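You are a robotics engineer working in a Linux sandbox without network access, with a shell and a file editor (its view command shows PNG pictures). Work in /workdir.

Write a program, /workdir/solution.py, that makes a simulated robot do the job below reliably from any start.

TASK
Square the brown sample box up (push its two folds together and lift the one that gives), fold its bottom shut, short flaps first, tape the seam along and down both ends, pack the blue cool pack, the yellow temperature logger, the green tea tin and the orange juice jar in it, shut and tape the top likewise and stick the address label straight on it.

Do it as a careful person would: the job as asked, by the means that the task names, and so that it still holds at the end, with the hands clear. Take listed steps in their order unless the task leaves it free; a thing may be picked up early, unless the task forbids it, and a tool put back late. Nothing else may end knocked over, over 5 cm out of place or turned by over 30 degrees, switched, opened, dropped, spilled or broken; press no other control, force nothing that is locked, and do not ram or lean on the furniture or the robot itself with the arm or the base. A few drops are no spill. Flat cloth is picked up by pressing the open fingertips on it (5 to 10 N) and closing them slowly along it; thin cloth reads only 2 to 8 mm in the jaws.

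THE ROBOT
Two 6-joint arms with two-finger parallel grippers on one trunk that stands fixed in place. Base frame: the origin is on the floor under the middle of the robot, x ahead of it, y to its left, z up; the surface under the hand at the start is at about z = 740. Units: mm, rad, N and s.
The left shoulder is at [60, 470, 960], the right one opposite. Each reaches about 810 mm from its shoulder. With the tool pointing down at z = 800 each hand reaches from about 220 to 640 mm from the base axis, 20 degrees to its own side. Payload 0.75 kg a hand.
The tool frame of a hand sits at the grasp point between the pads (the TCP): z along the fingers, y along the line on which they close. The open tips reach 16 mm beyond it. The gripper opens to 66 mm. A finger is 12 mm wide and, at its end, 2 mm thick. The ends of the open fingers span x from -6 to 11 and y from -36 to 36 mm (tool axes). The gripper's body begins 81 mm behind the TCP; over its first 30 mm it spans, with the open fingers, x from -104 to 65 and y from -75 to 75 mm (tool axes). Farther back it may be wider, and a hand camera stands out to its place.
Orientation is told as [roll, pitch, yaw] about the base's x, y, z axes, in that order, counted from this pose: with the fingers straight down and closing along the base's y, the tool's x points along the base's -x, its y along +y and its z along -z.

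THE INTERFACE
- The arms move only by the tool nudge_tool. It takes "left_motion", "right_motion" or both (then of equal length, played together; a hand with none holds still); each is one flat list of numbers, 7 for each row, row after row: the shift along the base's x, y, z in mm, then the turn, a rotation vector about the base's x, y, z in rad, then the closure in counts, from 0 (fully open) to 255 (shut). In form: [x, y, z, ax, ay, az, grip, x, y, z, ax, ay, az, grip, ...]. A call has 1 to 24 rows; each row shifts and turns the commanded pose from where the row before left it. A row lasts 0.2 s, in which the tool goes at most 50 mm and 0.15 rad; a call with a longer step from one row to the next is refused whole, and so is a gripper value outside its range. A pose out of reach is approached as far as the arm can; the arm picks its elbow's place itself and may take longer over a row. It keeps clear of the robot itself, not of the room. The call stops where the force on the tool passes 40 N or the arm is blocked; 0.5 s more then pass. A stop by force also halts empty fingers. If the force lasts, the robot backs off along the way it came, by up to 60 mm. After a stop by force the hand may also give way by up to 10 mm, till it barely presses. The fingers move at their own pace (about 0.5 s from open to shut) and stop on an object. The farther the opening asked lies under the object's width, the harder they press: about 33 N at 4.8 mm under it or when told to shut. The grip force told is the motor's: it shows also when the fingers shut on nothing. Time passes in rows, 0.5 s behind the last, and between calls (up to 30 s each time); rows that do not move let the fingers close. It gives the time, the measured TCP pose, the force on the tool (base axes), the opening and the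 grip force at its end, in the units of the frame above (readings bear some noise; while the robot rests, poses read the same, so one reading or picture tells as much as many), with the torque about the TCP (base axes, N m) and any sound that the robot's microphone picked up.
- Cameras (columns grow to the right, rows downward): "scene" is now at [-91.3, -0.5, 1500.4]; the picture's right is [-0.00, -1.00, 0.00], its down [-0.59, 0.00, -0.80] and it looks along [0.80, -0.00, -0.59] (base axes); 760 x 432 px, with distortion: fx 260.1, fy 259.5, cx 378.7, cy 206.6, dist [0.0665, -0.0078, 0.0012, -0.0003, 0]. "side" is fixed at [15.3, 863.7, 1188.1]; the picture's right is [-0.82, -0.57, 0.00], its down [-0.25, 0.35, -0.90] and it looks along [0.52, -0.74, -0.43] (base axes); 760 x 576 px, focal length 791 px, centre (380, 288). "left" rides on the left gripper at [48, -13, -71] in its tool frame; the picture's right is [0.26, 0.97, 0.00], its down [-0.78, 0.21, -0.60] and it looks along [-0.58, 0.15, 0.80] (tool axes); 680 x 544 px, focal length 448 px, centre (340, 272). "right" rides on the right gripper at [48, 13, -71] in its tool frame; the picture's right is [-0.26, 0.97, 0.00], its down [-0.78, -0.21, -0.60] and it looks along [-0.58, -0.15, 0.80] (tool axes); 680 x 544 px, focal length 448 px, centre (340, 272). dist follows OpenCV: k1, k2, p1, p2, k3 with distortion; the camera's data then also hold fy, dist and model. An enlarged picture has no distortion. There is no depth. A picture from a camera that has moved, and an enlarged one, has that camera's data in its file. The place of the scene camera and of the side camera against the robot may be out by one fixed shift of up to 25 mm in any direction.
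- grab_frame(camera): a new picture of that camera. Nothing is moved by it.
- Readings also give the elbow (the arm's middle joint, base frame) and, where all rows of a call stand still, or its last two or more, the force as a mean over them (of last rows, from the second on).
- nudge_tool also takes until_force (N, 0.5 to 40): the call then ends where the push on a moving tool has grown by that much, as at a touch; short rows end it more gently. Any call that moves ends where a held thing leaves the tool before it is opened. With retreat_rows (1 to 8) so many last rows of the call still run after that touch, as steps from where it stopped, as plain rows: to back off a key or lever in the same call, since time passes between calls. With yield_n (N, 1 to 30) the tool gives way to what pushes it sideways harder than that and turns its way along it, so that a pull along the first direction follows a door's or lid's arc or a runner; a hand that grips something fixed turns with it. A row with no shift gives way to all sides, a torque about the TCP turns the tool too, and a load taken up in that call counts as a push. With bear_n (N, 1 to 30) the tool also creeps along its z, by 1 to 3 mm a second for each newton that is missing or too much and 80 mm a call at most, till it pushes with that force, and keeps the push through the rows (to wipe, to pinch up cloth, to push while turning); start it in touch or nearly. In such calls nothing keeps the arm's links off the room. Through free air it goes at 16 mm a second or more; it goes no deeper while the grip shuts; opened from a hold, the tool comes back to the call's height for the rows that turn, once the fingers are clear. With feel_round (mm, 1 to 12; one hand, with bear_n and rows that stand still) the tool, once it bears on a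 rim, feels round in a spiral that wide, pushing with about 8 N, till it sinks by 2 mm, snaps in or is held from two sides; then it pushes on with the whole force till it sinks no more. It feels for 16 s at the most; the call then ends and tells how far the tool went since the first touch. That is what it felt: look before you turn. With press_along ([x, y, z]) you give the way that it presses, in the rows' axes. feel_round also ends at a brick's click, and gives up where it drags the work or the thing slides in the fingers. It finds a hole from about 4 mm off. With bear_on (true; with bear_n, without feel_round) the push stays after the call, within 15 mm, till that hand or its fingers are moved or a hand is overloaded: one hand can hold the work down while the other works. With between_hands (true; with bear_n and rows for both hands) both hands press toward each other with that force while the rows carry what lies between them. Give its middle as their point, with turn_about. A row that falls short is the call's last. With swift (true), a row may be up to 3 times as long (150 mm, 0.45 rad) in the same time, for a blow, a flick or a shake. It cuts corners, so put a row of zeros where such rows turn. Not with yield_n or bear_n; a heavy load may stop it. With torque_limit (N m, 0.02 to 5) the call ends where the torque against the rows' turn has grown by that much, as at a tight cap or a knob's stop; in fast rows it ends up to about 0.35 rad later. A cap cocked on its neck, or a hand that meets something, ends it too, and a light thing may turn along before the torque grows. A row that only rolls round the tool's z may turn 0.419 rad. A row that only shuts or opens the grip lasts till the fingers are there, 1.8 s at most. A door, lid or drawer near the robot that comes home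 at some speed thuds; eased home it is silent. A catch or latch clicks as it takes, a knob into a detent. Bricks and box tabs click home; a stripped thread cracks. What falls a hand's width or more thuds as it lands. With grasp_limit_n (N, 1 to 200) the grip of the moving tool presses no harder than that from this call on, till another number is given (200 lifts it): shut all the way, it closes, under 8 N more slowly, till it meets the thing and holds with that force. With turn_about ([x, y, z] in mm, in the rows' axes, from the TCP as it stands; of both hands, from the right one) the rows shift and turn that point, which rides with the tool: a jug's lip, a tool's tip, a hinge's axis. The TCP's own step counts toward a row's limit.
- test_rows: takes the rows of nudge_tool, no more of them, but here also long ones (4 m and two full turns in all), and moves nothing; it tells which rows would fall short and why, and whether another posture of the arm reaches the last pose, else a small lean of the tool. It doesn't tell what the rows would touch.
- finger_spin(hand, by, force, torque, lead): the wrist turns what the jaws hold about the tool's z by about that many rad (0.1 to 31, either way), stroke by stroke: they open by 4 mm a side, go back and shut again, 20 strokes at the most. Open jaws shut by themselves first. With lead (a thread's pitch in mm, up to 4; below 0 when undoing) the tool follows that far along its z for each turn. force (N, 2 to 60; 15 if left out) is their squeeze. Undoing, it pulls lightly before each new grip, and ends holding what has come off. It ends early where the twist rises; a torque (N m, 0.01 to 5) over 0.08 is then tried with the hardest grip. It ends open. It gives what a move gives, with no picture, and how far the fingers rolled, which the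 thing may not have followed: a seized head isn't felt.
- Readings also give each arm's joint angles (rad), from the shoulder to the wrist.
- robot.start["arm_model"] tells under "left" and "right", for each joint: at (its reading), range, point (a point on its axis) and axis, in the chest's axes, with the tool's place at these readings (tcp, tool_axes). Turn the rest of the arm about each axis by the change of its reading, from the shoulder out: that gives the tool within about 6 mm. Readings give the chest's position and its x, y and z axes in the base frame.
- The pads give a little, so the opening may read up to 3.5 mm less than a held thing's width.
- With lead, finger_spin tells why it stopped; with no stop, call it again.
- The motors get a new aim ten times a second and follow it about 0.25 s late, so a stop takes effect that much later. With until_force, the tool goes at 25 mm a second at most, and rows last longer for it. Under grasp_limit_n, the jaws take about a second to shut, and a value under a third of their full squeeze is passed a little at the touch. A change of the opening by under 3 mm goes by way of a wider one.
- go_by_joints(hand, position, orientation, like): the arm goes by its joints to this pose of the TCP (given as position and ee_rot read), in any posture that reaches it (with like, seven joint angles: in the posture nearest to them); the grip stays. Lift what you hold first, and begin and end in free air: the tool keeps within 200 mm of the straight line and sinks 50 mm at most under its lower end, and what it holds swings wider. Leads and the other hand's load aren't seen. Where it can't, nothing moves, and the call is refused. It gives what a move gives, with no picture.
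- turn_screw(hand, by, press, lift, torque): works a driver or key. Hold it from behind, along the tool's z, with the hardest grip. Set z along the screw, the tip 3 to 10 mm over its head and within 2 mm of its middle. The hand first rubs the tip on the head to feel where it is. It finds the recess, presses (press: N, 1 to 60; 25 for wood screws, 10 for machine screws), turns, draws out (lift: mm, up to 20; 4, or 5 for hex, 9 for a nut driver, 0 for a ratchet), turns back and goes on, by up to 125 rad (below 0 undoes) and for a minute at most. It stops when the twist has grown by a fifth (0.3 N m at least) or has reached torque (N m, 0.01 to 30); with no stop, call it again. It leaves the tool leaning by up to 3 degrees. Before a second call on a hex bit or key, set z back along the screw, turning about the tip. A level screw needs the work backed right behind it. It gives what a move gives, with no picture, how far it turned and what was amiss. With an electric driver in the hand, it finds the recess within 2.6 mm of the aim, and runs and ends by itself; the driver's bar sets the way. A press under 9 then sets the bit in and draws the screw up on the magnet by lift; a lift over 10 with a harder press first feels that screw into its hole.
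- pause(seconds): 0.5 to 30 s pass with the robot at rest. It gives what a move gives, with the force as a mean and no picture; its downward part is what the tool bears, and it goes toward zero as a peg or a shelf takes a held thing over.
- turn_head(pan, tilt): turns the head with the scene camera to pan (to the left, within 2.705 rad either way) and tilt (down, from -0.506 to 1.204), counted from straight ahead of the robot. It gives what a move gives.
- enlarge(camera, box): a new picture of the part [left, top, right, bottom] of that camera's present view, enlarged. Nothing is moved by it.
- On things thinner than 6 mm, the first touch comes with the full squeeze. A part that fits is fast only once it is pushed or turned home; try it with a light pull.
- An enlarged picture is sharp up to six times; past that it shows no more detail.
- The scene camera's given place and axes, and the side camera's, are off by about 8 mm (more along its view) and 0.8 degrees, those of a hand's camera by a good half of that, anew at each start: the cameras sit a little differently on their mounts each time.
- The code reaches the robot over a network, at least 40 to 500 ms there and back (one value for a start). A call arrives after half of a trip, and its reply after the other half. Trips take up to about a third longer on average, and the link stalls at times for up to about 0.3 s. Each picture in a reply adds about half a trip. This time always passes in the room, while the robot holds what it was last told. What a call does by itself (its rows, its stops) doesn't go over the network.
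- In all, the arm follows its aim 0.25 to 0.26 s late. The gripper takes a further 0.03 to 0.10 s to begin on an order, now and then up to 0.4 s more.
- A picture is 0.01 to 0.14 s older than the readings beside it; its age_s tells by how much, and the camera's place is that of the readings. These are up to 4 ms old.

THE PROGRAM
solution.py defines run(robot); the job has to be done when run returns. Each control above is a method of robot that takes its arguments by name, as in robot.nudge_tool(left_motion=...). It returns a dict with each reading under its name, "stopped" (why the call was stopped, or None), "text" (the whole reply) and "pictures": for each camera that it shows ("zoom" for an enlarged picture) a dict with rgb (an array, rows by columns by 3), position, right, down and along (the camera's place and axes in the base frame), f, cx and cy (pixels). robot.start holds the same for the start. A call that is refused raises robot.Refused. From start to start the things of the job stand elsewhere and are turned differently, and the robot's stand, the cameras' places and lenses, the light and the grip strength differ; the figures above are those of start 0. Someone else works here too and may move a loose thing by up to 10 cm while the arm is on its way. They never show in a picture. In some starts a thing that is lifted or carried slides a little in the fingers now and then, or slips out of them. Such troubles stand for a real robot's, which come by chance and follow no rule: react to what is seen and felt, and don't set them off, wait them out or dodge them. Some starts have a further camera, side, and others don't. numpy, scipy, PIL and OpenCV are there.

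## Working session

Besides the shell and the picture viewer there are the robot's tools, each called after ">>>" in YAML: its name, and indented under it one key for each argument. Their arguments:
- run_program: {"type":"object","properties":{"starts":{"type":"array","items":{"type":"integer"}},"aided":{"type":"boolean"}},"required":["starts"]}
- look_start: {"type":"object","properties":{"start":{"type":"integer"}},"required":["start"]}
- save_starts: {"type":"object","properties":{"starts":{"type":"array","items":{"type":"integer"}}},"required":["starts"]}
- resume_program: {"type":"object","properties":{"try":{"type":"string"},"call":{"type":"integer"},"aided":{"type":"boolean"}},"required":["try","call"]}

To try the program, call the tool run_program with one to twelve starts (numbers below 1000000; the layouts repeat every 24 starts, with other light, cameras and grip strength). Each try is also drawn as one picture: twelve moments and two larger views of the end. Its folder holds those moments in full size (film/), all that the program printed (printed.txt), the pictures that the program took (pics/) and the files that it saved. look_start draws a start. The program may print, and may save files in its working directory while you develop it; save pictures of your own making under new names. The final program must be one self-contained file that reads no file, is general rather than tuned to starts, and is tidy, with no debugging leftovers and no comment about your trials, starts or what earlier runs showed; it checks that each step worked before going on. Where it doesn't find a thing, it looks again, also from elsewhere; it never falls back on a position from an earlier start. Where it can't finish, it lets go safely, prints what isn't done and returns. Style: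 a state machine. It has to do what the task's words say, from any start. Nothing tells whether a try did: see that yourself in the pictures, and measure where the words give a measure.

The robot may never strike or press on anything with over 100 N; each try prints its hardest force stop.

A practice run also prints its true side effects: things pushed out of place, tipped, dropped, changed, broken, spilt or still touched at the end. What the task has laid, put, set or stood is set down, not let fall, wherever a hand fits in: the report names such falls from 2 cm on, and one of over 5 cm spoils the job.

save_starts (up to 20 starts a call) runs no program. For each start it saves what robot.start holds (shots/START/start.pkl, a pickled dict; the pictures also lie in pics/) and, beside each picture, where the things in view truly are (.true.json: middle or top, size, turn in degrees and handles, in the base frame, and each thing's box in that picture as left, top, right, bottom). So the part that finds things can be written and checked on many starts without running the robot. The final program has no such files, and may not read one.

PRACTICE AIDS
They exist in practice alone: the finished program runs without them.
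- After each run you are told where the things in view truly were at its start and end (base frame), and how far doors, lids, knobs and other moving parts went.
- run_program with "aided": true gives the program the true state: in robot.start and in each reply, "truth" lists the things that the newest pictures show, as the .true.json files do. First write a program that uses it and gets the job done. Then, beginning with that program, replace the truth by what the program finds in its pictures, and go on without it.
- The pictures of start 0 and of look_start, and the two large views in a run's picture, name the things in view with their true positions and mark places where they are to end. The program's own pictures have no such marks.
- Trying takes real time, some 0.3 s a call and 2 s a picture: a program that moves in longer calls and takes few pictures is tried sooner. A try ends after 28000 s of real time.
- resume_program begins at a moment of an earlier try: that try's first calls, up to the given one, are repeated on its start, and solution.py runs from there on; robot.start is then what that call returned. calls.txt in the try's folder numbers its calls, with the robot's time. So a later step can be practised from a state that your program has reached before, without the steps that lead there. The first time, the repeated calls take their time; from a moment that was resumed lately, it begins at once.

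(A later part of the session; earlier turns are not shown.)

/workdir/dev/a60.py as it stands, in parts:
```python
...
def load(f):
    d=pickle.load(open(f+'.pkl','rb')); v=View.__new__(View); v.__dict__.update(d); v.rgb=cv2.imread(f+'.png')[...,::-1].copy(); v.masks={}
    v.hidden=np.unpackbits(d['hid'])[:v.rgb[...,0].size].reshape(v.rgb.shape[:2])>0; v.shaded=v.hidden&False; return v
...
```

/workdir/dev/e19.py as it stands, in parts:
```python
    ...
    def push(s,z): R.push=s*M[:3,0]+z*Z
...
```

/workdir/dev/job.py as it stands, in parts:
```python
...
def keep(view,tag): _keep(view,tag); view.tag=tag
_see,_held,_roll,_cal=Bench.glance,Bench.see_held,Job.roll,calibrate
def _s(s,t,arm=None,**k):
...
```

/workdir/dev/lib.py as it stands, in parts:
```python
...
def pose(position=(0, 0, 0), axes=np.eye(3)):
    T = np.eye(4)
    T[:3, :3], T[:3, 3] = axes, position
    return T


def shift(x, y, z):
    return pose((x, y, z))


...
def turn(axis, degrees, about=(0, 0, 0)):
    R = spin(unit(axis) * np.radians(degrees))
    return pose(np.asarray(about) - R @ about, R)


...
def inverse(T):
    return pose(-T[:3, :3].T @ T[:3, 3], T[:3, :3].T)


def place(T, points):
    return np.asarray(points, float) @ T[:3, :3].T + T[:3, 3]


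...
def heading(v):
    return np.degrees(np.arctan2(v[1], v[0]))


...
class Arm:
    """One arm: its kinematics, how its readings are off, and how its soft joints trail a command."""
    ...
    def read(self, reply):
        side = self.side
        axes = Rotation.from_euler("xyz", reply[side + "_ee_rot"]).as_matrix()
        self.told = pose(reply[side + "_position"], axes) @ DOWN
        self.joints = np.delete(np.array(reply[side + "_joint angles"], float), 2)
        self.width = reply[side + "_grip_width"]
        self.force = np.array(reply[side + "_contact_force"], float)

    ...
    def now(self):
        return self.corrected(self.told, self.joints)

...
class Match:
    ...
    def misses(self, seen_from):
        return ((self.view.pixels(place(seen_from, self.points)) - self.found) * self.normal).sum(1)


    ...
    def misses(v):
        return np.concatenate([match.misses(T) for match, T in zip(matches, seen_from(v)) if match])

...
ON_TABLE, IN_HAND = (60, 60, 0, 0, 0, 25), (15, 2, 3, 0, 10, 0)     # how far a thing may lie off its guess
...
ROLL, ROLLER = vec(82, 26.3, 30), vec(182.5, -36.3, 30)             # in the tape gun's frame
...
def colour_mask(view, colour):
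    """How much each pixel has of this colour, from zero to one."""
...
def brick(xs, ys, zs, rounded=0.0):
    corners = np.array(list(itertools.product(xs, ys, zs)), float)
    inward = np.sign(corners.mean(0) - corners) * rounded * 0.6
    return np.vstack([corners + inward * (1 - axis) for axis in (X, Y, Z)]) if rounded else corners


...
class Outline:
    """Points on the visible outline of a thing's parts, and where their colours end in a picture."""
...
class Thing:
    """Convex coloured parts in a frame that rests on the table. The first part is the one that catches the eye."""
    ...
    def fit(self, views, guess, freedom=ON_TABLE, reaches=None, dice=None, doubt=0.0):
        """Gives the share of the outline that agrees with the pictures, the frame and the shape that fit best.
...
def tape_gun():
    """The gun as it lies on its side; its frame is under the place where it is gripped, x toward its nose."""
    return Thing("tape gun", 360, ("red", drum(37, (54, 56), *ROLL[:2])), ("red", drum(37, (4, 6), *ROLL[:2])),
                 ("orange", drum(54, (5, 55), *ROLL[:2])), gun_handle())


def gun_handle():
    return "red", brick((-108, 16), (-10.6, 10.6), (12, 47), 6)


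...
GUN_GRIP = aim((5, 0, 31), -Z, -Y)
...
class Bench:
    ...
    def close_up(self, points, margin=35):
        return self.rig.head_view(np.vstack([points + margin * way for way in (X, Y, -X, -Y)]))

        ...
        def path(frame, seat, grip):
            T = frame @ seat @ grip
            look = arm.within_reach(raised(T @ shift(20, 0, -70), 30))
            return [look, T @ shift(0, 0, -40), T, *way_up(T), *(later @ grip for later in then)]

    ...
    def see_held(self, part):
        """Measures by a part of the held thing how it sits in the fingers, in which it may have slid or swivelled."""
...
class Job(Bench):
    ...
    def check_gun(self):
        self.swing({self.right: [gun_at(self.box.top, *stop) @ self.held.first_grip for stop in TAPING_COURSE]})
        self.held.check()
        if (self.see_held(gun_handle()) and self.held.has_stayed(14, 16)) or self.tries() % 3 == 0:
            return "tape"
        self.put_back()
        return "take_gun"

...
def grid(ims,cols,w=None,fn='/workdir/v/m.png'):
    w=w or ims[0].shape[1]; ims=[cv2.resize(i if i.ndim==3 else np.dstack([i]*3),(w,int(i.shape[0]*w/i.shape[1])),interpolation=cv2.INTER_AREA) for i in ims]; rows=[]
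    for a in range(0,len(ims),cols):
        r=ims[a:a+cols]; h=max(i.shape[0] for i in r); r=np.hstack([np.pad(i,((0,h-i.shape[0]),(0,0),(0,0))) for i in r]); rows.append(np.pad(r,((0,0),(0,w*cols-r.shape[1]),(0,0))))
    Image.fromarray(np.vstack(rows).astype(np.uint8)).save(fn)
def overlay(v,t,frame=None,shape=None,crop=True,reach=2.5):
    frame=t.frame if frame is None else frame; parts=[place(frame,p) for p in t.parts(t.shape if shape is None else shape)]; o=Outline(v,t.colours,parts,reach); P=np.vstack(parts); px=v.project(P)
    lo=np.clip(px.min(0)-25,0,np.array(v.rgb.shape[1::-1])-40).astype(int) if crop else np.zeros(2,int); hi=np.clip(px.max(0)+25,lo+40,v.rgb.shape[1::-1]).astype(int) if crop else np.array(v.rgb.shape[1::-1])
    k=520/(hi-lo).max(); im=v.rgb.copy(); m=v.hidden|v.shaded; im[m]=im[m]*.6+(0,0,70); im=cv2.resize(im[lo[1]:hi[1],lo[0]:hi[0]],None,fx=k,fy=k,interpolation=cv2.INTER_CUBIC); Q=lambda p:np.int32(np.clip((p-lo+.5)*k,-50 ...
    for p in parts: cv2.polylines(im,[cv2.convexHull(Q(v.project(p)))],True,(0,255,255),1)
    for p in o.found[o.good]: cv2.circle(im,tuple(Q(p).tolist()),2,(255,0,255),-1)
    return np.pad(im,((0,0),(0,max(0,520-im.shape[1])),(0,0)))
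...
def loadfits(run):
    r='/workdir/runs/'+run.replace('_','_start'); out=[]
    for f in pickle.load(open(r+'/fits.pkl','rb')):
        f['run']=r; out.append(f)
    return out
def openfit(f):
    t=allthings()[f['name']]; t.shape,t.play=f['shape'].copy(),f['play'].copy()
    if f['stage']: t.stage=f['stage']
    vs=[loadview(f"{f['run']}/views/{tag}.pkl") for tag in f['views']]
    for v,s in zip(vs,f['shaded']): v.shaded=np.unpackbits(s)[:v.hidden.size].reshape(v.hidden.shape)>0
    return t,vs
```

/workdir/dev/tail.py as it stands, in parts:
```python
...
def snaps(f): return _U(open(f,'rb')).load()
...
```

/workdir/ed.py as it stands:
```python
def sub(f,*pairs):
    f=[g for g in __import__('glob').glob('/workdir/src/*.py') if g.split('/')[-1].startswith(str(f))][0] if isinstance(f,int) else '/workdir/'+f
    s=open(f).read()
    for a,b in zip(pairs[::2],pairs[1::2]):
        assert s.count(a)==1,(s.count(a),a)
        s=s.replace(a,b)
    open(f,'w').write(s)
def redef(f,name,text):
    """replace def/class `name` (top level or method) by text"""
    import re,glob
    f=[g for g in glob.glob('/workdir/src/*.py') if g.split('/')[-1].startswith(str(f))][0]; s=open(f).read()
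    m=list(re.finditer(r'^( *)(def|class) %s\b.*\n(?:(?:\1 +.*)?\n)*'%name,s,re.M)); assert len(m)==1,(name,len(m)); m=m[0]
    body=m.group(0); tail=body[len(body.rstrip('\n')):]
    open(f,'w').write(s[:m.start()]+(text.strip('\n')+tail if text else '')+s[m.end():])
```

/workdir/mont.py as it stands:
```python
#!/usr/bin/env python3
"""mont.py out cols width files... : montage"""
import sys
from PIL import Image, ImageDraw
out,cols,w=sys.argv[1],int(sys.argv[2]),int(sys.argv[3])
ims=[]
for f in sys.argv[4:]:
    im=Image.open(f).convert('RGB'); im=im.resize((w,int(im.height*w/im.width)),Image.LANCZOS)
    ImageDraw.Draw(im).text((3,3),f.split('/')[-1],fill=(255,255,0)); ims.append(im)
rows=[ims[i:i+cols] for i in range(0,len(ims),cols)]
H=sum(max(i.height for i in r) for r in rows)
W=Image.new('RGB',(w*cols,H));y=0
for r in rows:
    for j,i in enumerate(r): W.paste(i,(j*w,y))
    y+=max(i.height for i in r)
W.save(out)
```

View /workdir/v/m.png

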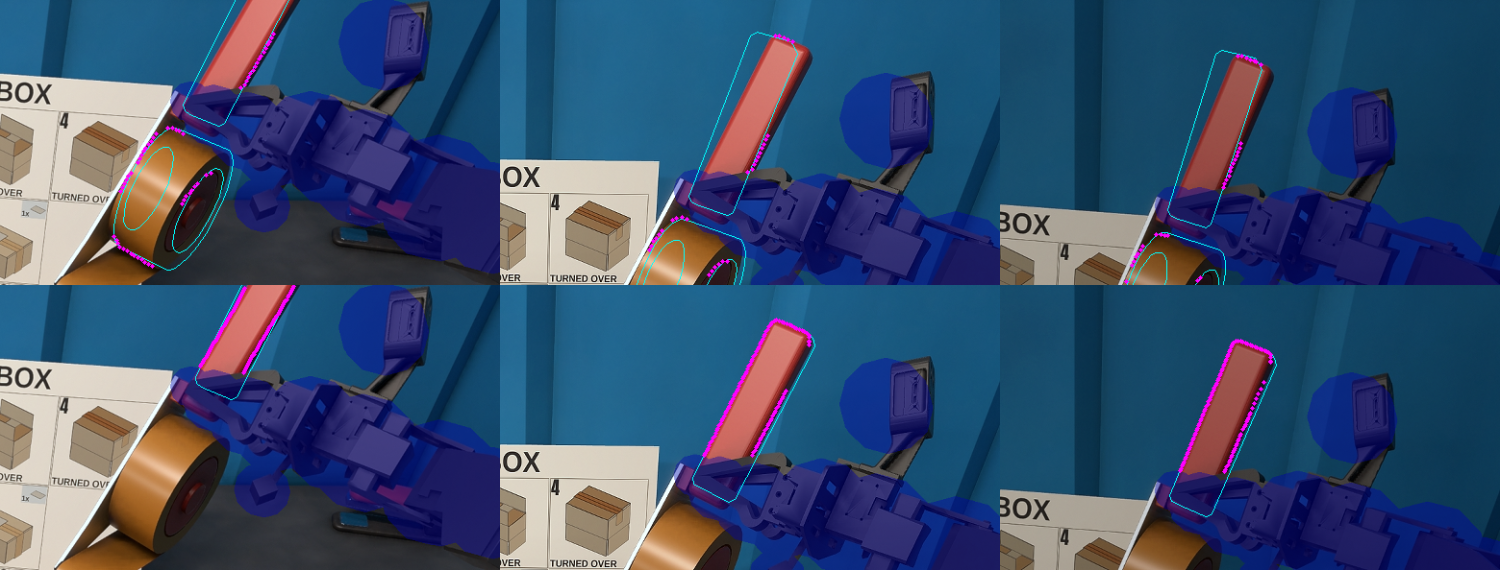

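```bash
cd /workdir && for s in 6 7 9; do echo "--- $s"; grep -E "held|  T |  M.*(tape|strip)" runs/055_start$s/notes.txt | sed -e 's/held tape gun//' | cut -c1-110 | awk '{k=$0; sub(/^ *M [0-9]* /,"",k); if(k!=p1&&k!=p2) print k; p2=p1; p1=k}' | ./f 2400 | tr '\n' ';'; echo; done; python3 -c "
import pickle; d=pickle.load(open('runs/055_start3/views/0179_head.pkl','rb')); print(d['truth']['red tape gun'])"; cat gp
```

```text
--- 6
 139 q 1.00 [-3.2 0.4 1.5 -0 2.5 -0] w 21.7 true off [0.9 1 -4.8] [0.5 2.2 -0.3] tilt 96;strip [9 9 9 9 9 9 9 9 9 9 9 9];strip [0 0 0];strip [10 9 9 9 9 9 9 9 9 9 9 9];tape [5 6 7]; T 186 check_tape the tape has gaps; 211 q 1.00 [-1.4 0.5 1.6 0 2.8 -0] w 21.8 true off [-0 1.4 -4.4] [-0.1 2.8 0.1] tilt 96;strip [9 9 9 9 9 9 9 9 9 9 9 9];strip [9 9 9];tape [5 6 7];strip [0 0 0 0 0 0 0 0 0 0 0 0];strip [0 0 1]; 487 q 1.00 [-1.8 0.6 1.4 -0 4.2 -0] w 22.0 true off [-0.9 1.1 -3.4] [-1.3 2.7 -1.5] tilt 95;strip [9 9 9 9 9 9 9 9 9 9 9 9];strip [9 9 9];tape [8 7 8];
--- 7
 T 84 stand_up stopped in row 3 (left hand): the force on the tool passed its limit at 42 N (the readings are; 168 q 1.00 [-8.8 0.3 3.4 0 0.9 -0] w 21.8 true off [10.5 0.7 -5.8] [10.5 2.5 -1] tilt 94;strip [9 9 9 9 9 9 9 9 9 9 9 9];strip [10 10 9];strip [10 10 10];tape [4 4 5];strip [0 0 0 0 0 0 0 0 0 0 0 0];strip [1 0 0]; 432 q 1.00 [1.4 0.6 1.4 0 2.5 -0] w 21.8 true off [-0.7 0.3 -1.9] [-1.2 1.3 -0] tilt 94;strip [9 9 9 9 9 9 9 9 9 9 9 9];strip [10 10 10];tape [4 6 8];
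--- 9
 148 q 1.00 [-3.5 0.6 1.7 0 0.4 0] w 21.5 true off [0.3 1.1 -0.4] [0.4 -1.3 5.4] tilt 94;strip [0 9 9 9 9 0 0 0 9 9 9 9];strip [9 9 9];tape [0 0 0]; T 196 check_tape the tape has gaps; 221 q 1.00 [-3 0.4 0.7 0 14.4 -0] w 21.5 true off [-0.7 0.5 -0.1] [-0.4 -0.7 3.9] tilt 104;strip [9 9 9 9 9 9 9 9 9 9 9 9];strip [9 9 9];tape [3 4 5];strip [0 0 0 0 0 0 0 0 0 0 0 0];strip [0 0 1]; 476 q 1.00 [-4.5 0.5 1.2 0 2.8 -0] w 21.9 true off [-0.5 1 -0.1] [0.2 -0.7 5.5] tilt 96;strip [9 9 9 9 9 9 9 9 9 9 9 9];strip [9 8 8];strip [8 9 8];tape [5 6 8];
{'name': 'red tape gun', 'centre': [624.0, -150.0, 1046.0], 'size': [307.0, 125.0, 58.0], 'yaw': 134.0, 'tilt': 96, 'foot_top_z': [882.0, 1210.0], 'handles': [[649.0, -181.0, 1133.0]]}
#!/usr/bin/env python3
# gp run_start first last : true gun in hand / roller over the box
import sys,pickle,glob
sys.path.insert(0,'/workdir/dev')
import lib
from lib import *
r=glob.glob('/workdir/runs/'+sys.argv[1].replace('_','_start'))[0]
class U(pickle.Unpickler):
    def persistent_load(s,n): return getattr(lib,n)
S={d['n']:d for d in U(open(r+'/snaps.pkl','rb')).load()}
for n,name,k,rep,pics in pickle.load(open(r+'/log.pkl','rb')):
    if int(sys.argv[2])<=n<=int(sys.argv[3]) and n in S:
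        d=S[n]; T={t['name']:t for t in rep.get('truth',[])}
        if 'red tape gun' not in T: continue
        t=T['red tape gun']; a=Arm.__new__(Arm); a.__dict__.update(d['arms'][1]); g=d['state']['gauge']; top=d['state']['box'].top
        G=a.now@inverse(GUN_GRIP); c,h=place(inverse(G)@g,[t['centre'],t['handles'][0]]); c0,h0=ROLL+(-36.8,-10,-1),ROLL+(-130.6,-26.6,-1); H=d['state'].get('held'); G2=a.now@inverse(H.grip) if H else G
        v,v0=c-h,c0-h0; pitch=np.degrees(np.arctan2(v[2],v[0])); yaw=heading(v)-heading(v0)
        F=G@pose(h)@turn(Y,-pitch)@turn(Z,yaw)@pose(-h0)
        print(n,'grip',place(inverse(F),a.now[:3,3]).round()[::2],'pitch %.0f yaw %.0f'%(pitch,yaw),'tilt',t['tilt'],'read',place(inverse(top)@G2,ROLLER).round(),'true',place(inverse(top)@F,ROLLER).round(),'w',a.width,rep.get('heard') or '')
```

```bash
cd /workdir && cat > dev/a64.py <<'E'
import sys; sys.path.insert(0,'/workdir/dev')
from lib import *
c0,h0=ROLL+(-36.8,-10,-1),ROLL+(-130.6,-26.6,-1)
def cases(runs,most=3):
    out=[]
    for r in runs:
        fs=[f for f in loadfits(r) if f['name']=='tape gun' and f['guess'][2,3]>800]; ns=sorted({f['n'] for f in fs}); ns=[ns[i] for i in sorted(set(np.linspace(0,len(ns)-1,most).astype(int)))] if ns else []
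        for n in ns:
            f=[f for f in fs if f['n']==n][0]; v=openfit(f)[1][0]; t=v.truth.get('red tape gun')
            if not t: continue
            G=v.arms['right']['now']@inverse(GUN_GRIP); c,h=place(inverse(G)@f['gauge'],[t['centre'],t['handles'][0]]); d,d0=c-h,c0-h0
            F=G@pose(h)@turn(Y,-np.degrees(np.arctan2(d[2],d[0])))@turn(Z,heading(d)-heading(d0))@pose(-h0)
            out.append((r,n,v,f['guess'],F))
    return out
def err(F,E): I=inverse(F)@E; return np.r_[place(I,ROLLER)-ROLLER,np.degrees(np.arcsin(I[2,0]))]
if __name__=='__main__':
    C=cases(['055_%d'%s for s in(2,3,6,7,9,14,19)],2)
    for hy,z0,z1,ro in ((10.6,12,47,6),(10.6,14,45,6),(10.6,15,44,6),(10.6,16,43,6),(10.6,15,44,9),(10.6,15,44,3)):
        m=Thing('h',360,('red',brick((-108,16),(-hy,hy),(z0,z1),ro))); R=[]
        for r,n,v,g,F in C:
            q,E,_=m.fit([v],F,(5,2,6,0,10,0),(10,6,4)); P=place(E,m.solids[0]); o=Outline(v,m.colours,[P],5); R.append(np.median(o.misses(P)))
        print(hy,z0,z1,ro,np.array(R))
E
python3 dev/a64.py
```

```text
10.6 12 47 6 [2.1 0.1 0.4 0.4 1.6 1.1 1.6 1.1 0.4 0.4 2.4 2.1 0.4 0.4]
10.6 14 45 6 [ 0.9  0.9  0.6  0.6  0.4 -0.4  0.1 -0.4  0.6  0.   0.6  0.6  0.6  0.6]
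10.6 15 44 6 [-0.1  0.1 -0.1 -0.1 -0.4 -0.6 -0.6 -0.7 -0.4 -0.6 -0.1 -0.1 -0.1 -0.1]
10.6 16 43 6 [-0.7 -0.9 -1.1 -1.1 -1.1 -0.4 -1.6 -0.4 -1.1 -0.9 -1.  -0.9 -1.1 -1.1]
10.6 15 44 9 [-0.6 -0.6 -0.9 -0.6 -0.9 -1.4 -1.1 -1.4 -0.9 -1.1 -0.6 -0.6 -0.6 -0.6]
10.6 15 44 3 [ 0.4  0.6  0.4  0.1  0.1 -0.6 -0.1 -0.6  0.1 -0.1  0.4  0.4  0.4  0.4]
```

```bash
cd /workdir && python3 - <<'E'
from ed import *
sub(50,"(-10.6, 10.6), (12, 47), 6)","(-10.6, 10.6), (15, 45), 6)")
E
./b dev/job.py; cat > dev/a65.py <<'E'
from a64 import *
C=cases(['055_%d'%s for s in(2,3,6,7,9,14,19)]+['051_%d'%s for s in(0,1,4,5)]+['054_7','053_7'],2)
G=tape_gun(); H=Thing('h',360,gun_handle())
for r,n,v,g,F in C:
    s=f'{r} {n} guess {err(F,g).round()}'
    for m in (H,G):
        q,E,_=max((m.fit([v],g@turn(Y,sw,(5,0,31))@shift(sl,0,0),IN_HAND,(24,14,8,4)) for sw in(0,12,25) for sl in(0,25)),key=lambda f:f[0]); s+=f' | {q:.2f} {err(F,E).round()}'
    print(s)
E
cd dev; python3 a65.py | ../f
```

```text
055_2 149 guess [-2 1 11 5] | 0.99 [-4 1 -3 1] | 0.58 [0 1 1 1]
055_2 692 guess [-1 2 11 5] | 0.99 [0 2 -6 -0] | 0.83 [1 2 -3 0]
055_3 179 guess [-0 -1 17 7] | 0.98 [-0 -1 -2 0] | 0.88 [-0 -1 1 1]
055_3 387 guess [-1 -3 14 5] | 0.98 [-2 -3 -2 0] | 0.86 [-1 -3 2 1]
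055_6 139 guess [1 0 18 5] | 0.99 [1 0 1 0] | 0.75 [3 1 -2 -0]
055_6 487 guess [1 1 18 5] | 0.98 [2 0 -0 -0] | 0.91 [2 0 2 0]
055_7 168 guess [-2 1 12 4] | 1.00 [1 1 -0 -0] | 0.72 [5 2 -2 -1]
055_7 432 guess [-1 1 11 4] | 0.99 [1 0 -4 -1] | 0.85 [2 0 -0 -0]
055_9 148 guess [2 -5 9 4] | 0.99 [-1 -5 -3 1] | 0.88 [-1 -5 -0 1]
055_9 476 guess [1 -4 16 6] | 0.98 [-1 -5 -0 1] | 0.88 [-1 -5 2 2]
055_14 152 guess [-1 2 8 4] | 0.99 [-3 2 -6 -0] | 0.60 [4 2 -2 1]
055_14 367 guess [-2 3 14 6] | 0.99 [-3 3 -5 -0] | 0.58 [4 4 -1 1]
055_19 155 guess [-2 -2 15 6] | 0.99 [0 -2 -2 0] | 0.83 [2 -2 0 1]
055_19 420 guess [-3 -2 12 5] | 0.99 [-1 -2 -3 0] | 0.86 [-0 -2 -1 1]
051_0 148 guess [-2 -0 5 3] | 1.00 [0 -0 -2 0] | 0.74 [-0 0 0 1]
051_0 412 guess [-1 -2 0 2] | 0.99 [-0 -2 -3 0] | 0.74 [-0 -1 -1 1]
051_1 167 guess [-1 0 11 5] | 0.69 [19 1 -6 -0] | 0.52 [1 0 3 2]
051_1 414 guess [-1 1 10 4] | 0.98 [0 1 -4 0] | 0.73 [0 1 -1 1]
051_4 147 guess [-1 -4 17 5] | 0.79 [9 -4 -6 -1] | 0.58 [-3 -4 2 1]
051_4 423 guess [-1 -3 18 6] | 0.98 [-0 -3 -1 0] | 0.66 [-0 -3 2 1]
051_5 153 guess [1 -2 9 3] | 1.00 [6 -2 -3 -0] | 0.62 [-2 -2 3 1]
051_5 429 guess [0 -2 11 4] | 0.97 [0 -2 0 1] | 0.75 [0 -1 3 2]
054_7 424 guess [-24 0 34 11] | 1.00 [1 0 -3 -1] | 0.57 [1 0 0 -0]
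053_7 424 guess [-1 3 17 5] | 0.99 [1 3 -2 -1] | 0.68 [1 3 2 0]
053_7 476 guess [-2 4 14 5] | 1.00 [1 4 -0 0] | 0.67 [1 4 2 1]
```

```bash
cd /workdir && python3 - <<'E'
from ed import *
redef(60,'see_held','''
    def see_gun_in_hand(self):
        """Measures how the gun sits in the fingers, in which it may have slid or swivelled; gives whether it is seen."""
        hold, arm, handle, fits = self.held, self.held.arm, Thing("handle", 360, gun_handle()), []
        guesses = [arm.now @ turn(Y, swivel) @ inverse(hold.first_grip) @ shift(slide, 0, 0) for swivel in (-4, -15, -27) for slide in (0, 25)]
        view = self.close_up(np.vstack([place(guess, np.vstack(self.gun.solids)) for guess in guesses]), 20)
        for guess in guesses:
            agreement, frame, _ = handle.fit([view], guess, IN_HAND, (24, 14, 8, 4))
            more, frame, _ = self.gun.fit([view], frame, IN_HAND, (14, 8, 4))
            fits.append(((agreement + more) / 2, frame))
        agreement, frame = max(fits, key=lambda fit: fit[0])
        if agreement > 0.55:
            hold.grip = inverse(frame) @ arm.now
        return agreement > 0.55
''')
sub(60,"self.see_held(gun_handle())","self.see_gun_in_hand()")
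s=open('dev/job.py').read().replace('see_held','see_gun_in_hand'); open('dev/job.py','w').write(s)
E
ls runs/055_start9/views | sed -n '/^01[89]/p' | grep png | tr '\n' ' '; ls runs/055_start6/views | sed -n '/^018/p' | grep png| tr '\n' ' '; python3 mont.py v/m.png 3 460 runs/055_start2/views/0225_head.png runs/055_start3/views/0255_head.png runs/055_start14/views/0229_head.png runs/055_start9/views/0193_head.png runs/055_start6/views/0183_head.png runs/055_start19/views/0391_head.png
```

```text
0188_head.png 0189_head.png 0191_head.png 0192_head.png 0193_head.png 0195_right.png 0181_head.png 0182_head.png 0183_head.png 0185_right.png 
```

View /workdir/v/m.png

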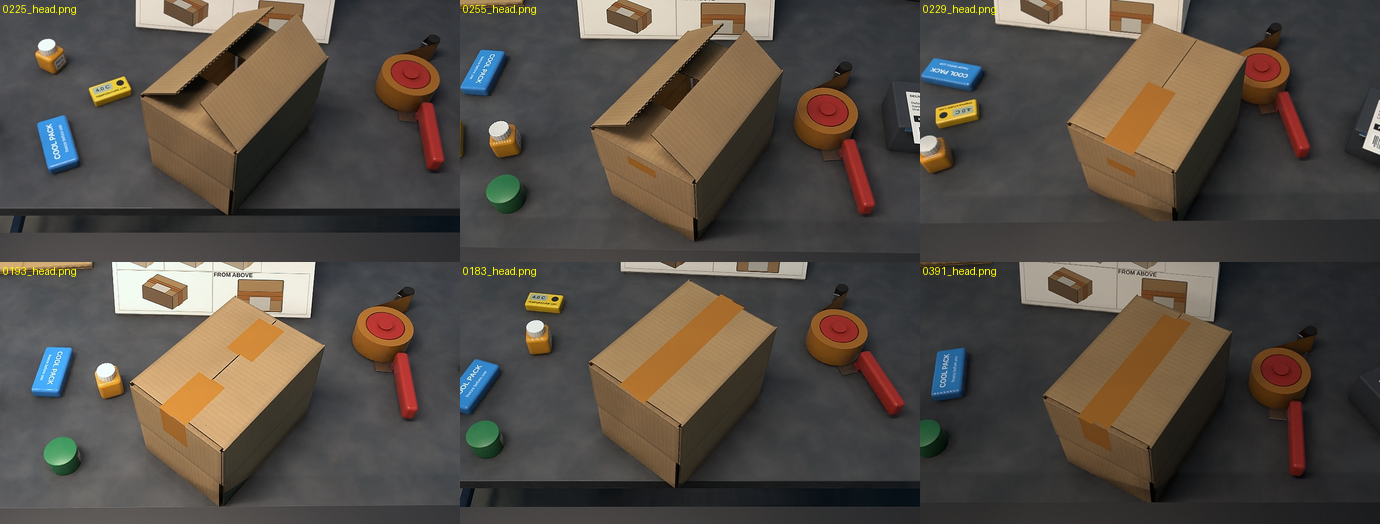

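```bash
cd /workdir && ./gp 055_9 149 178 | sed 's/grip.*pitch/p/; s/tilt [0-9]*//' | ./f; ./gp 055_14 187 205 | sed 's/grip.*pitch/p/; s/tilt [0-9]*//'| ./f
```

```text
149 p -5 yaw 1 read [-183 0 27] true [-186 -12 23] w 21.5 
150 p -5 yaw 2 read [-162 -1 -33] true [-163 -12 -38] w 21.5 
151 p -4 yaw 2 read [-160 -2 -35] true [-160 -12 -40] w 21.5 
152 p -4 yaw 1 read [-159 2 -36] true [-160 -7 -39] w 21.5 
153 p -5 yaw 1 read [-140 -2 -39] true [-140 -13 -43] w 21.5 
154 p -4 yaw 2 read [-139 -2 -38] true [-140 -12 -44] w 21.5 
155 p -5 yaw 7 read [-136 -1 -10] true [-140 -13 -31] w 22.6 
156 p -5 yaw 7 read [-137 -1 8] true [-140 -12 -13] w 22.6 
157 p -4 yaw 3 read [-136 -2 25] true [-144 -11 20] w 21.5 
158 p -4 yaw 2 read [-102 -2 26] true [-110 -13 23] w 21.5 
159 p -3 yaw 2 read [-104 -5 16] true [-110 -11 15] w 21.5 
160 p -2 yaw 2 read [-68 -2 16] true [-74 -6 14] w 21.5 rip
161 p -2 yaw 2 read [-16 -4 15] true [-22 -10 14] w 21.5 rip
162 p -2 yaw 2 read [-14 -4 15] true [-21 -10 14] w 21.5 
163 p -3 yaw 2 read [-13 -5 14] true [-20 -12 14] w 21.5 
164 p -3 yaw 2 read [-13 -5 14] true [-20 -12 14] w 21.5 
165 p -2 yaw 2 read [-13 -5 14] true [-19 -9 14] w 21.5 
167 p -2 yaw 2 read [133 -1 10] true [127 -5 11] w 21.5 snap, rip, rip
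168 p -1 yaw -7 read [143 -7 10] true [144 -6 -9] w 23.3 rip
169 p -1 yaw -7 read [141 -4 -7] true [142 -3 -26] w 23.3 
170 p -1 yaw -7 read [141 2 -29] true [142 2 -49] w 23.3 
171 p -1 yaw -6 read [138 0 -33] true [138 1 -52] w 23.3 
172 p -1 yaw -7 read [138 1 -34] true [138 1 -53] w 23.3 rip
173 p -2 yaw -7 read [133 8 -65] true [136 8 -84] w 23.3 
174 p -1 yaw -7 read [133 -2 -55] true [150 -4 -63] w 23.4 
175 p -2 yaw -2 read [147 -1 92] true [153 -7 89] w 22.2 snap
176 p -2 yaw -2 read [147 -0 92] true [152 -5 89] w 22.2 
177 p -2 yaw -2 read [147 -0 92] true [153 -6 89] w 22.2 
178 p -7 yaw 1 read [-458 153 -100] true [-462 133 -106] w 21.7 
187 p -6 yaw -1 read [-181 -2 28] true [-179 -15 28] w 21.7 
188 p -6 yaw -1 read [-161 0 -33] true [-158 -13 -31] w 21.7 
189 p -6 yaw -1 read [-160 0 -36] true [-158 -14 -35] w 21.7 
190 p -6 yaw -1 read [-142 -0 -42] true [-140 -14 -41] w 21.7 
191 p -5 yaw 1 read [-139 -2 -40] true [-140 -15 -45] w 22.3 
192 p -5 yaw 11 read [-133 -2 -9] true [-140 -13 -43] w 24.1 
193 p -6 yaw 11 read [-132 -1 16] true [-140 -15 -18] w 24.1 
194 p -5 yaw 10 read [-133 -1 19] true [-140 -13 -14] w 24.1 
195 p -5 yaw -0 read [-136 -1 23] true [-135 -13 20] w 22.0 
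196 p -5 yaw -0 read [-101 -2 22] true [-102 -13 18] w 22.0 
197 p -3 yaw -1 read [-103 -4 18] true [-101 -11 14] w 22.0 
198 p -4 yaw -1 read [-67 -2 17] true [-66 -9 14] w 22.0 
199 p -3 yaw -1 read [-12 -3 17] true [-11 -10 14] w 22.0 
200 p -4 yaw -1 read [-11 -3 15] true [-8 -11 15] w 22.0 
201 p -3 yaw -0 read [-11 -3 15] true [-11 -10 15] w 22.0 
202 p -3 yaw -1 read [-10 -3 15] true [-9 -9 15] w 22.0 
203 p -3 yaw -1 read [-10 -2 14] true [-9 -9 15] w 22.0 
205 p 1 yaw -1 read [135 2 -6] true [138 7 -4] w 21.9 rip, rip
```

```bash
cd /workdir && cat > gy <<'E'
#!/usr/bin/env python3
# gy run_start... : per tape pass, true roller y / roll at start wall, top, end wall (vs TRUE box), then check result
import sys,pickle,glob,re
sys.path.insert(0,'/workdir/dev')
import lib
from lib import *
class U(pickle.Unpickler):
    def persistent_load(s,n): return getattr(lib,n)
c0,h0=ROLL+(-36.8,-10,-1),ROLL+(-130.6,-26.6,-1)
for r in [r for a in sys.argv[1:] for r in sorted(glob.glob('/workdir/runs/'+(a.replace('_','_start') if '_' in a else a+'_*')))]:
    S={d['n']:d for d in U(open(r+'/snaps.pkl','rb')).load()}; out=[]; last=0; notes=open(r+'/notes.txt').read()
    for n,name,k,rep,pics in pickle.load(open(r+'/log.pkl','rb')):
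        if n not in S or S[n]['state'].get('state')!='tape' or not S[n]['state']['held']: continue
        d=S[n]; T={t['name']:t for t in rep.get('truth',[])}
        if 'red tape gun' not in T: continue
        t=T['red tape gun']; a=Arm.__new__(Arm); a.__dict__.update(d['arms'][1]); g=d['state']['gauge']; top=d['state']['box'].top
        if n>last+8: out.append([n,'']); y0=0
        last=n
        if np.linalg.norm(a.push)<4.5: continue
        if 'brown sample box inside' in T: x=T['brown sample box inside']; y0=place(inverse(top)@g,x.get('centre') or x['top'])[1]
        G=a.now@inverse(GUN_GRIP); c,h=place(inverse(G)@g,[t['centre'],t['handles'][0]]); v,v0=c-h,c0-h0
        F=inverse(top)@G@pose(h)@turn(Y,-np.degrees(np.arctan2(v[2],v[0])))@turn(Z,heading(v)-heading(v0))@pose(-h0); p=place(F,ROLLER); wall=abs(a.push[2])<1
        s=' %s%.0f:y%.0f/%.0f'%('w' if wall else 'x',p[2] if wall else p[0],p[1]-y0,np.degrees(np.arcsin(F[0 if wall else 2,2])))+'*'*str(rep.get('heard')).count('rip')
        if not out[-1][1].endswith(s) and (wall or abs(p[0]-xl)>12): out[-1][1]+=s
        xl=p[0]
    for n,s in out:
        m=[x for x in re.findall(r'M (\d+) \w+ \[(.*)\]',notes) if n<int(x[0])<n+60]
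        print(r.split('/')[-1].replace('start',''),n,s,'=>',' '.join(''.join('#' if int(v)>1 else '.' for v in x[1].split()) for x in (m[-1:]*(len(m)>2)+m[:2])))
E
chmod +x gy; ./b dev/job.py; ./gy 055
```

```text
Traceback (most recent call last):
  File "/workdir/./gy", line 28, in <module>
    print(r.split('/')[-1].replace('start',''),n,s,'=>',' '.join(''.join('#' if int(v)>1 else '.' for v in x[1].split()) for x in (m[-1:]*(len(m)>2)+m[:2])))
                                                        ~~~~~~~~^^^^^^^^^^^^^^^^^^^^^^^^^^^^^^^^^^^^^^^^^^^^^^^^^^^^^^^^^^^^^^^^^^^^^^^^^^^^^^^^^^^^^^^^^^^^
  File "/workdir/./gy", line 28, in <genexpr>
    print(r.split('/')[-1].replace('start',''),n,s,'=>',' '.join(''.join('#' if int(v)>1 else '.' for v in x[1].split()) for x in (m[-1:]*(len(m)>2)+m[:2])))
                                                                 ~~~~~~~^^^^^^^^^^^^^^^^^^^^^^^^^^^^^^^^^^^^^^^^^^^^^^^^
  File "/workdir/./gy", line 28, in <genexpr>
    print(r.split('/')[-1].replace('start',''),n,s,'=>',' '.join(''.join('#' if int(v)>1 else '.' for v in x[1].split()) for x in (m[-1:]*(len(m)>2)+m[:2])))
                                                                                ~~~^^^
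ValueError: invalid literal for int() with base 10: '1.'
```

```bash
cd /workdir && sed -i "s/M (\\\\d+) \\\\w+ /M (\\\\d+) (?:strip|tape) /" gy && ./gy 055
```

```text
055_14 187  w-45:y-20/5 w-43:y-18/4 w-18:y-20/5 w-14:y-18/4 x-101:y-16/-5 x-66:y-14/-5 x-11:y-15/-4 x138:y2/2** w-54:y2/0* w-86:y10/0 => ... ......###### ..#
055_14 294  w-52:y-26/5 w-41:y-27/6 w-13:y-26/5 x-102:y-23/-6 x-64:y-19/-5 x-7:y-20/-5 x138:y-12/-2* w-51:y-9/-3* w-83:y-5/-3 => ... ......###### ###
055_19 228  w-44:y-24/4 w-25:y-23/4 w-24:y-23/4 w-21:y-23/4 x-108:y-18/-4 x-70:y-16/-4 x-18:y-17/-4 x117:y-19/-4 w-10:y-29/-4 w-44:y-19/-4 => ............ ...
055_19 348  w-42:y-23/4 w-25:y-19/3 w-16:y-20/3 x-106:y-17/-4 x-68:y-12/-2* x-12:y-12/-3** x136:y-8/0** w-36:y-6/1 w-64:y0/0* => ... .########### ###
055_2 184  w-57:y-22/7 w-50:y-25/7 w-15:y-23/7 x-103:y-18/-7 x-64:y-17/-7 x-7:y-17/-7 x139:y-17/-5 w-70:y-11/-6 w-99:y-3/-6 => ............ ...
055_2 287  w-82:y-17/4 w-71:y-15/4 => ............ ...
055_2 337  w-79:y-15/4 w-66:y-14/4 w-34:y-13/3* w-29:y-13/3 x-8:y1/0* x35:y3/1* x115:y1/1 w-10:y-7/1 w-49:y1/2* => ### ############ ###
055_2 616  w-54:y-42/2 w-36:y-41/2 w-22:y-39/2 w-17:y-39/2 x-102:y-38/-1 x-65:y-34/-1 x-9:y-37/-1 x137:y-29/2 w-21:y-38/3 w-50:y-27/4 => ............ ..#
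055_3 214  w-44:y-23/5 w-24:y-24/6 w-22:y-25/6 w-19:y-25/6 x-106:y-21/-6 x-70:y-20/-6 x-14:y-18/-5 x136:y-16/-4 w-26:y-20/-5 w-54:y-15/-5 => ............ .#.
055_3 316  w-43:y-19/5 w-25:y-18/5 w-11:y-18/5 x-107:y-18/-6 x-68:y-15/-5 x-14:y-13/-5* x120:y-8/-4** w-8:y-13/-3* w-41:y-5/-2* => ... ....######## ###
055_6 140  w-54:y-16/3* w-44:y-16/2 w-14:y-13/1* x-104:y-11/-2* x-67:y-9/-2* x-11:y-8/-2** x135:y2/2** w-57:y8/1 w-88:y13/1 => ### ############ ...
055_6 212  w-41:y-18/3* w-39:y-17/2 w-17:y-16/2* w-13:y-16/2 x-106:y-14/-3* x-69:y-12/-2* x-12:y-11/-3** x135:y3/2** w-52:y5/1* w-79:y12/1 => ### ############ ###
055_6 488  w-46:y-8/1* w-37:y-4/-0 w-15:y-6/1* w-11:y-4/1 x-102:y-3/-1* x-66:y-0/-0* x-8:y1/0** x137:y7/2** w-22:y-1/1* w-62:y6/1** => ### ############ ###
055_7 169  w-65:y-14/2 w-64:y-13/2 w-25:y-12/2* x-102:y-12/-3 x-67:y-10/-3* x-19:y-9/-2** x108:y1/1** w-51:y4/1* w-81:y11/1 => ### ############ ###
055_7 433  w-40:y-5/1* w-40:y-4/0 w-12:y-4/1* x-104:y-3/-1* x-66:y0/-0* x-10:y1/-0** x140:y7/2** w-30:y2/1* w-70:y7/0** => ### ############ ###
055_9 149  w-44:y-17/4 w-31:y-18/4 w-13:y-17/4 x-110:y-16/-4 x-74:y-11/-3* x-22:y-15/-3* x127:y-9/-2** w-53:y-3/-1* w-84:y3/-1 => ... .####...#### ###
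055_9 222  w-49:y-14/3 w-35:y-11/2* w-17:y-10/1* w-15:y-10/1 x-112:y-7/-1* x-75:y-5/-0* x-20:y-6/-0** x126:y-0/0** w-51:y3/1* w-74:y11/2 => ### ############ ###
055_9 477  w-46:y-11/3* w-33:y-9/3* w-18:y-6/3 x-109:y-10/-3* x-72:y-9/-3* x-17:y-9/-3** x118:y-1/-0** w-6:y-5/0* w-54:y3/0** => ### ############ ###
```

```bash
cd /workdir; ./gy 051 | sed 's/\*//g; s/=>//'; grep -E "^ +(59[0-9]|60[0-9]|61[0-9]) (see box|press)" runs/055_start2/notes.txt | cut -c1-200 | ./f; ./tw 055_2 594 620 box | head -20
```

```text
051_0 146  w-42:y-7/1 w-48:y-5/0 w-6:y-9/0 x-103:y-2/-1 x-65:y-1/-1 x-8:y-2/-1 x138:y5/1 w-15:y0/1 w-45:y5/2  ##################
051_0 410  w-43:y-6/1 w-50:y-5/0 w-9:y-6/0 x-106:y-1/-1 x-65:y-2/-1 x-9:y-2/-1 x138:y8/1 w-20:y0/1 w-53:y4/2  ##################
051_1 165  w-48:y-4/0 w-59:y-6/0 w-10:y-9/-0 x-103:y-7/-1 x-68:y-7/-1 x-13:y-7/-1 x139:y-3/1 w-22:y-5/1 w-50:y-5/1  ##################
051_1 412  w-42:y-2/0 w-50:y-2/-0 w-10:y-7/0 x-100:y-4/-1 x-65:y-4/-1 x-12:y-0/-0 x137:y6/2 w-17:y-1/1 w-50:y3/3  ##################
051_2 145  w-48:y-2/1 w-55:y-2/1 w-11:y-9/1 x-105:y-3/-3 x-67:y-6/-3 x-12:y-7/-3 x113:y0/-0 w-22:y-2/2 w-52:y1/3  ##.############...
051_4 145  w-56:y-5/-0 w-63:y-8/-1 w-16:y-14/-0 x-108:y-10/-3 x-71:y-9/-2 x-22:y-7/-2 x104:y-0/0 w-22:y-1/2 w-53:y2/2  ##################
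051_4 421  w-45:y-5/0 w-55:y-7/-0 w-14:y-7/-1 x-106:y-8/-2 x-74:y-6/-2 x-19:y-5/-1 x114:y3/0 w-25:y1/1 w-57:y2/1  ##################
051_5 151  w-55:y-7/1 w-58:y-7/0 w-14:y-13/0 x-110:y-9/-3 x-72:y-9/-3 x-20:y-7/-3 x117:y-3/-1 w-20:y-3/0 w-50:y-3/1  ##################
051_5 427  w-41:y-3/-0 w-43:y-6/0 w-10:y-4/-0 x-109:y-3/-1 x-68:y-1/-1 x-14:y-0/-1 x136:y6/1 w-20:y2/1 w-50:y3/1  ##################
051_6 138  w-50:y-6/0 w-58:y-5/-0 w-13:y-10/-1 x-104:y-8/-2 x-66:y-9/-2 x-13:y-9/-2 x110:y-1/0 w-25:y-5/1 w-54:y-4/1  #..############...
051_6 405  w-46:y-10/1 w-54:y-13/1 w-15:y-12/0 x-103:y-7/-2 x-67:y-9/-3 x-14:y-7/-2 x118:y-0/-1 w-31:y4/2 w-59:y4/2  #.##############..
051_7 169  w-62:y-7/0 w-66:y-8/-0 w-72:y-11/-0 w-76:y-10/-1 w-29:y-12/-1 x-104:y-9/-2 x-67:y-7/-2 x-15:y-7/-1 x106:y3/1 w-24:y-4/2 w-51:y-3/2  ###############...
051_7 422  w-51:y-3/0 w-60:y-5/0 w-19:y-4/-0 x-105:y-7/-2 x-67:y-2/-1 x-13:y-1/-0 x115:y5/1 w-28:y-0/1 w-57:y2/1  ###############...
 596 see box q 0.65 [407.9 -21.6] 50.8 [89.4 49.5 45.8 88 88] br[86.1 1.3 -0.5] ba[-87.2 4.1 -0.5] le[1.3 124.2 -0.5] bbf=90 btf=46 bw=90 fbf=90 ftf=4
 601 press l 14N off [-0.3 -3.4 -0.6] F [-6.7 8.2 26.7]
 602 see box q 0.59 [426.8 5.6] 50.6 [90 90 90 90 90] br[53.1 -1.1 -0.5] ba[-120.2 1.2 -0.5] le[-32.1 121.6 -0.5] bbf=90 btf=90 bw=90 fbf=90 ftf=90 lb
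594 nudge 1090 btf=46 bw=90 fbf=90 ftf=47 lbf=90 ltf=87 lw=90 rtf=87 rw=90 | box [461, 49, 792] yaw -39 tilt 90 
595 nudge 1095 bbf=90 btf=46 bw=90 fbf=90 ftf=47 lbf=90 ltf=87 lw=90 rtf=87 | box [461, 49, 792] yaw -39 tilt 90 
596 enlar 0 bbf=90 btf=46 bw=90 fbf=90 ftf=47 lbf=90 ltf=87 lw=90 rtf=87 | box [461, 49, 792] yaw -39 tilt 90 
597 nudge 1097 bbf=90 btf=46 bw=90 fbf=90 ftf=47 lbf=90 ltf=87 lw=90 rtf=87 | box [461, 49, 792] yaw -39 tilt 90 
598 nudge 1098 bbf=90 btf=46 bw=90 fbf=90 ftf=47 lbf=90 ltf=87 lw=90 rtf=87 | box [461, 49, 792] yaw -39 tilt 90 
599 nudge 1099 bbf=90 btf=46 bw=90 fbf=90 ftf=47 lbf=90 ltf=87 lw=90 rtf=87 | box [461, 49, 792] yaw -39 tilt 90 
600 nudge 1101 bbf=90 btf=75 bw=90 fbf=90 ftf=78 lbf=90 ltf=89 lw=90 rtf=89 | box [461, 49, 792] yaw -39 tilt 90 
601 nudge 1103 bbf=90 btf=90 bw=90 fbf=90 ftf=90 lbf=90 ltf=90 lw=90 rtf=90 | box [461, 49, 792] yaw -39 tilt 90 
602 enlar 0 bbf=90 btf=90 bw=90 fbf=90 ftf=90 lbf=90 ltf=90 lw=90 rtf=90 | box [461, 49, 792] yaw -39 tilt 90 
603 pause 1104 bbf=90 btf=90 bw=90 fbf=90 ftf=90 lbf=90 ltf=90 lw=90 rtf=90 | box [461, 49, 792] yaw -39 tilt 90 
604 enlar 0 bbf=90 btf=90 bw=90 fbf=90 ftf=90 lbf=90 ltf=90 lw=90 rtf=90 | box [461, 49, 792] yaw -39 tilt 90 
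605 nudge 1109 bbf=90 btf=90 bw=90 fbf=90 ftf=90 lbf=90 ltf=90 lw=90 rtf=90 | box [461, 49, 792] yaw -39 tilt 90 
606 go_by 1111 bbf=90 btf=90 bw=90 fbf=90 ftf=90 lbf=90 ltf=90 lw=90 rtf=90 | box [461, 49, 792] yaw -39 tilt 90 
607 nudge 1114 bbf=90 btf=90 bw=90 ftf=90 lbf=90 ltf=90 lw=90 rtf=90 | box [461, 49, 792] yaw -39 tilt 90 
608 grab_ 0 bbf=90 btf=90 bw=90 ftf=90 lbf=90 ltf=90 lw=90 rtf=90 | box [461, 49, 792] yaw -39 tilt 90 
609 nudge 1115 bbf=90 btf=90 bw=90 ftf=90 lbf=90 ltf=90 lw=90 rtf=90 | box [461, 49, 792] yaw -39 tilt 90 
610 nudge 1117 bbf=90 btf=90 bw=90 ftf=90 lbf=90 ltf=90 lw=90 rtf=90 | box [461, 49, 792] yaw -39 tilt 90 
611 nudge 1119 bbf=90 btf=90 bw=90 ftf=90 lbf=90 ltf=90 lw=90 rtf=90 | box [461, 49, 792] yaw -39 tilt 90 
612 nudge 1123 bbf=90 btf=90 bw=90 ftf=90 lbf=90 ltf=90 lw=90 rtf=90 | box [461, 49, 792] yaw -39 tilt 90 
613 pause 1124 bbf=90 btf=90 bw=90 ftf=90 lbf=90 ltf=90 lw=90 rtf=90 | box [461, 49, 792] yaw -39 tilt 90 
```

```bash
cd /workdir && cat > dev/a66.py <<'E'
import sys; sys.path.insert(0,'/workdir/dev')
from lib import *
ims=[]
for run,n in (('055_2',596),('055_2',602)):
    f=[f for f in loadfits(run) if f['n']==n][-1]; t,vs=openfit(f); ims.append(overlay(vs[0],t,*f['r'][1:],crop=False))
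v=vs[0]; ims.append(np.uint8(255*colour_mask(v,'card'))); grid(ims,3,500)
E
python3 dev/a66.py; cat runs/05[15]_*/notes.txt | grep "see box" | awk '{print $5}' | sort -n | awk '{a[int($1*10)]++} END{for(i in a) printf "%s:%s ",i,a[i]}'; sed -n 1,60p src/30_vision.py
```

```text
5:15 6:41 7:60 8:167 9:229 10:4 # ---------------------------------------------------------------- pictures

def camera_pose(picture):
    axes = np.column_stack([picture["right"], picture["down"], picture["along"]])
    return pose(picture["position"], Rotation.from_matrix(axes).as_matrix())


class View:
    """A picture, free of distortion, with the pose of its camera."""

    def __init__(self, picture, gains=(1, 1, 1)):
        self.pose = camera_pose(picture)
        self.focal = vec(picture["f"], picture.get("fy", picture["f"]))
        self.centre = vec(picture["cx"], picture["cy"]) - 0.5
        self.rgb = np.uint8(np.clip(picture["rgb"] * vec(*gains) + 0.5, 0, 255))
        if picture.get("dist") is not None:
            lens = np.array([[self.focal[0], 0, self.centre[0]], [0, self.focal[1], self.centre[1]], [0, 0, 1]])
            self.rgb = cv2.undistort(self.rgb, lens, np.array(picture["dist"], float))
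        self.joints = self.told = None
        self.masks = {}
        self.hidden = self.shaded = np.zeros(self.rgb.shape[:2], bool)      # by the robot, by other things

    @property
    def eye(self):
        return self.pose[:3, 3]

    def pixels(self, seen):
        """Pixels of points given in the camera's axes."""
        return seen[..., :2] / np.maximum(seen[..., 2:], 1.0) * self.focal + self.centre

    def project(self, points):
        return self.pixels(place(inverse(self.pose), points))

    def rays(self, pixels):
        flat = (np.asarray(pixels, float) - self.centre) / self.focal
        return np.concatenate([flat, np.ones_like(flat[..., :1])], -1) @ self.pose[:3, :3].T

    def at_height(self, pixels, z):
        rays = self.rays(pixels)
        return self.eye + rays * (z - self.eye[2]) / rays[..., 2:]

    def plan(self, frame, half_x, half_y, cell, image=None):
        """The x-y plane of `frame` redrawn to scale: rows run along its x, columns along its y."""
        xs, ys = np.meshgrid(np.arange(-half_x, half_x + cell / 2, cell), np.arange(-half_y, half_y + cell / 2, cell),
                             indexing="ij")
        pixels = self.project(place(frame, np.dstack([xs, ys, 0 * xs]))).astype(np.float32)
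        return cv2.remap(self.rgb if image is None else image, pixels[..., 0], pixels[..., 1], cv2.INTER_LINEAR)


def sample(image, pixels, outside=0.0):
    return ndimage.map_coordinates(image, [pixels[..., 1], pixels[..., 0]], order=1, cval=outside, output=float)


def paint(image, pixels, value):
    """Fills the convex hull of these pixels; gives the numbers of its corners."""
    order = cv2.convexHull(np.float32(pixels), returnPoints=False)[:, 0]
    cv2.fillConvexPoly(image, np.int32(np.clip(pixels[order], -9000, 9000).round()), value)
    return order
```

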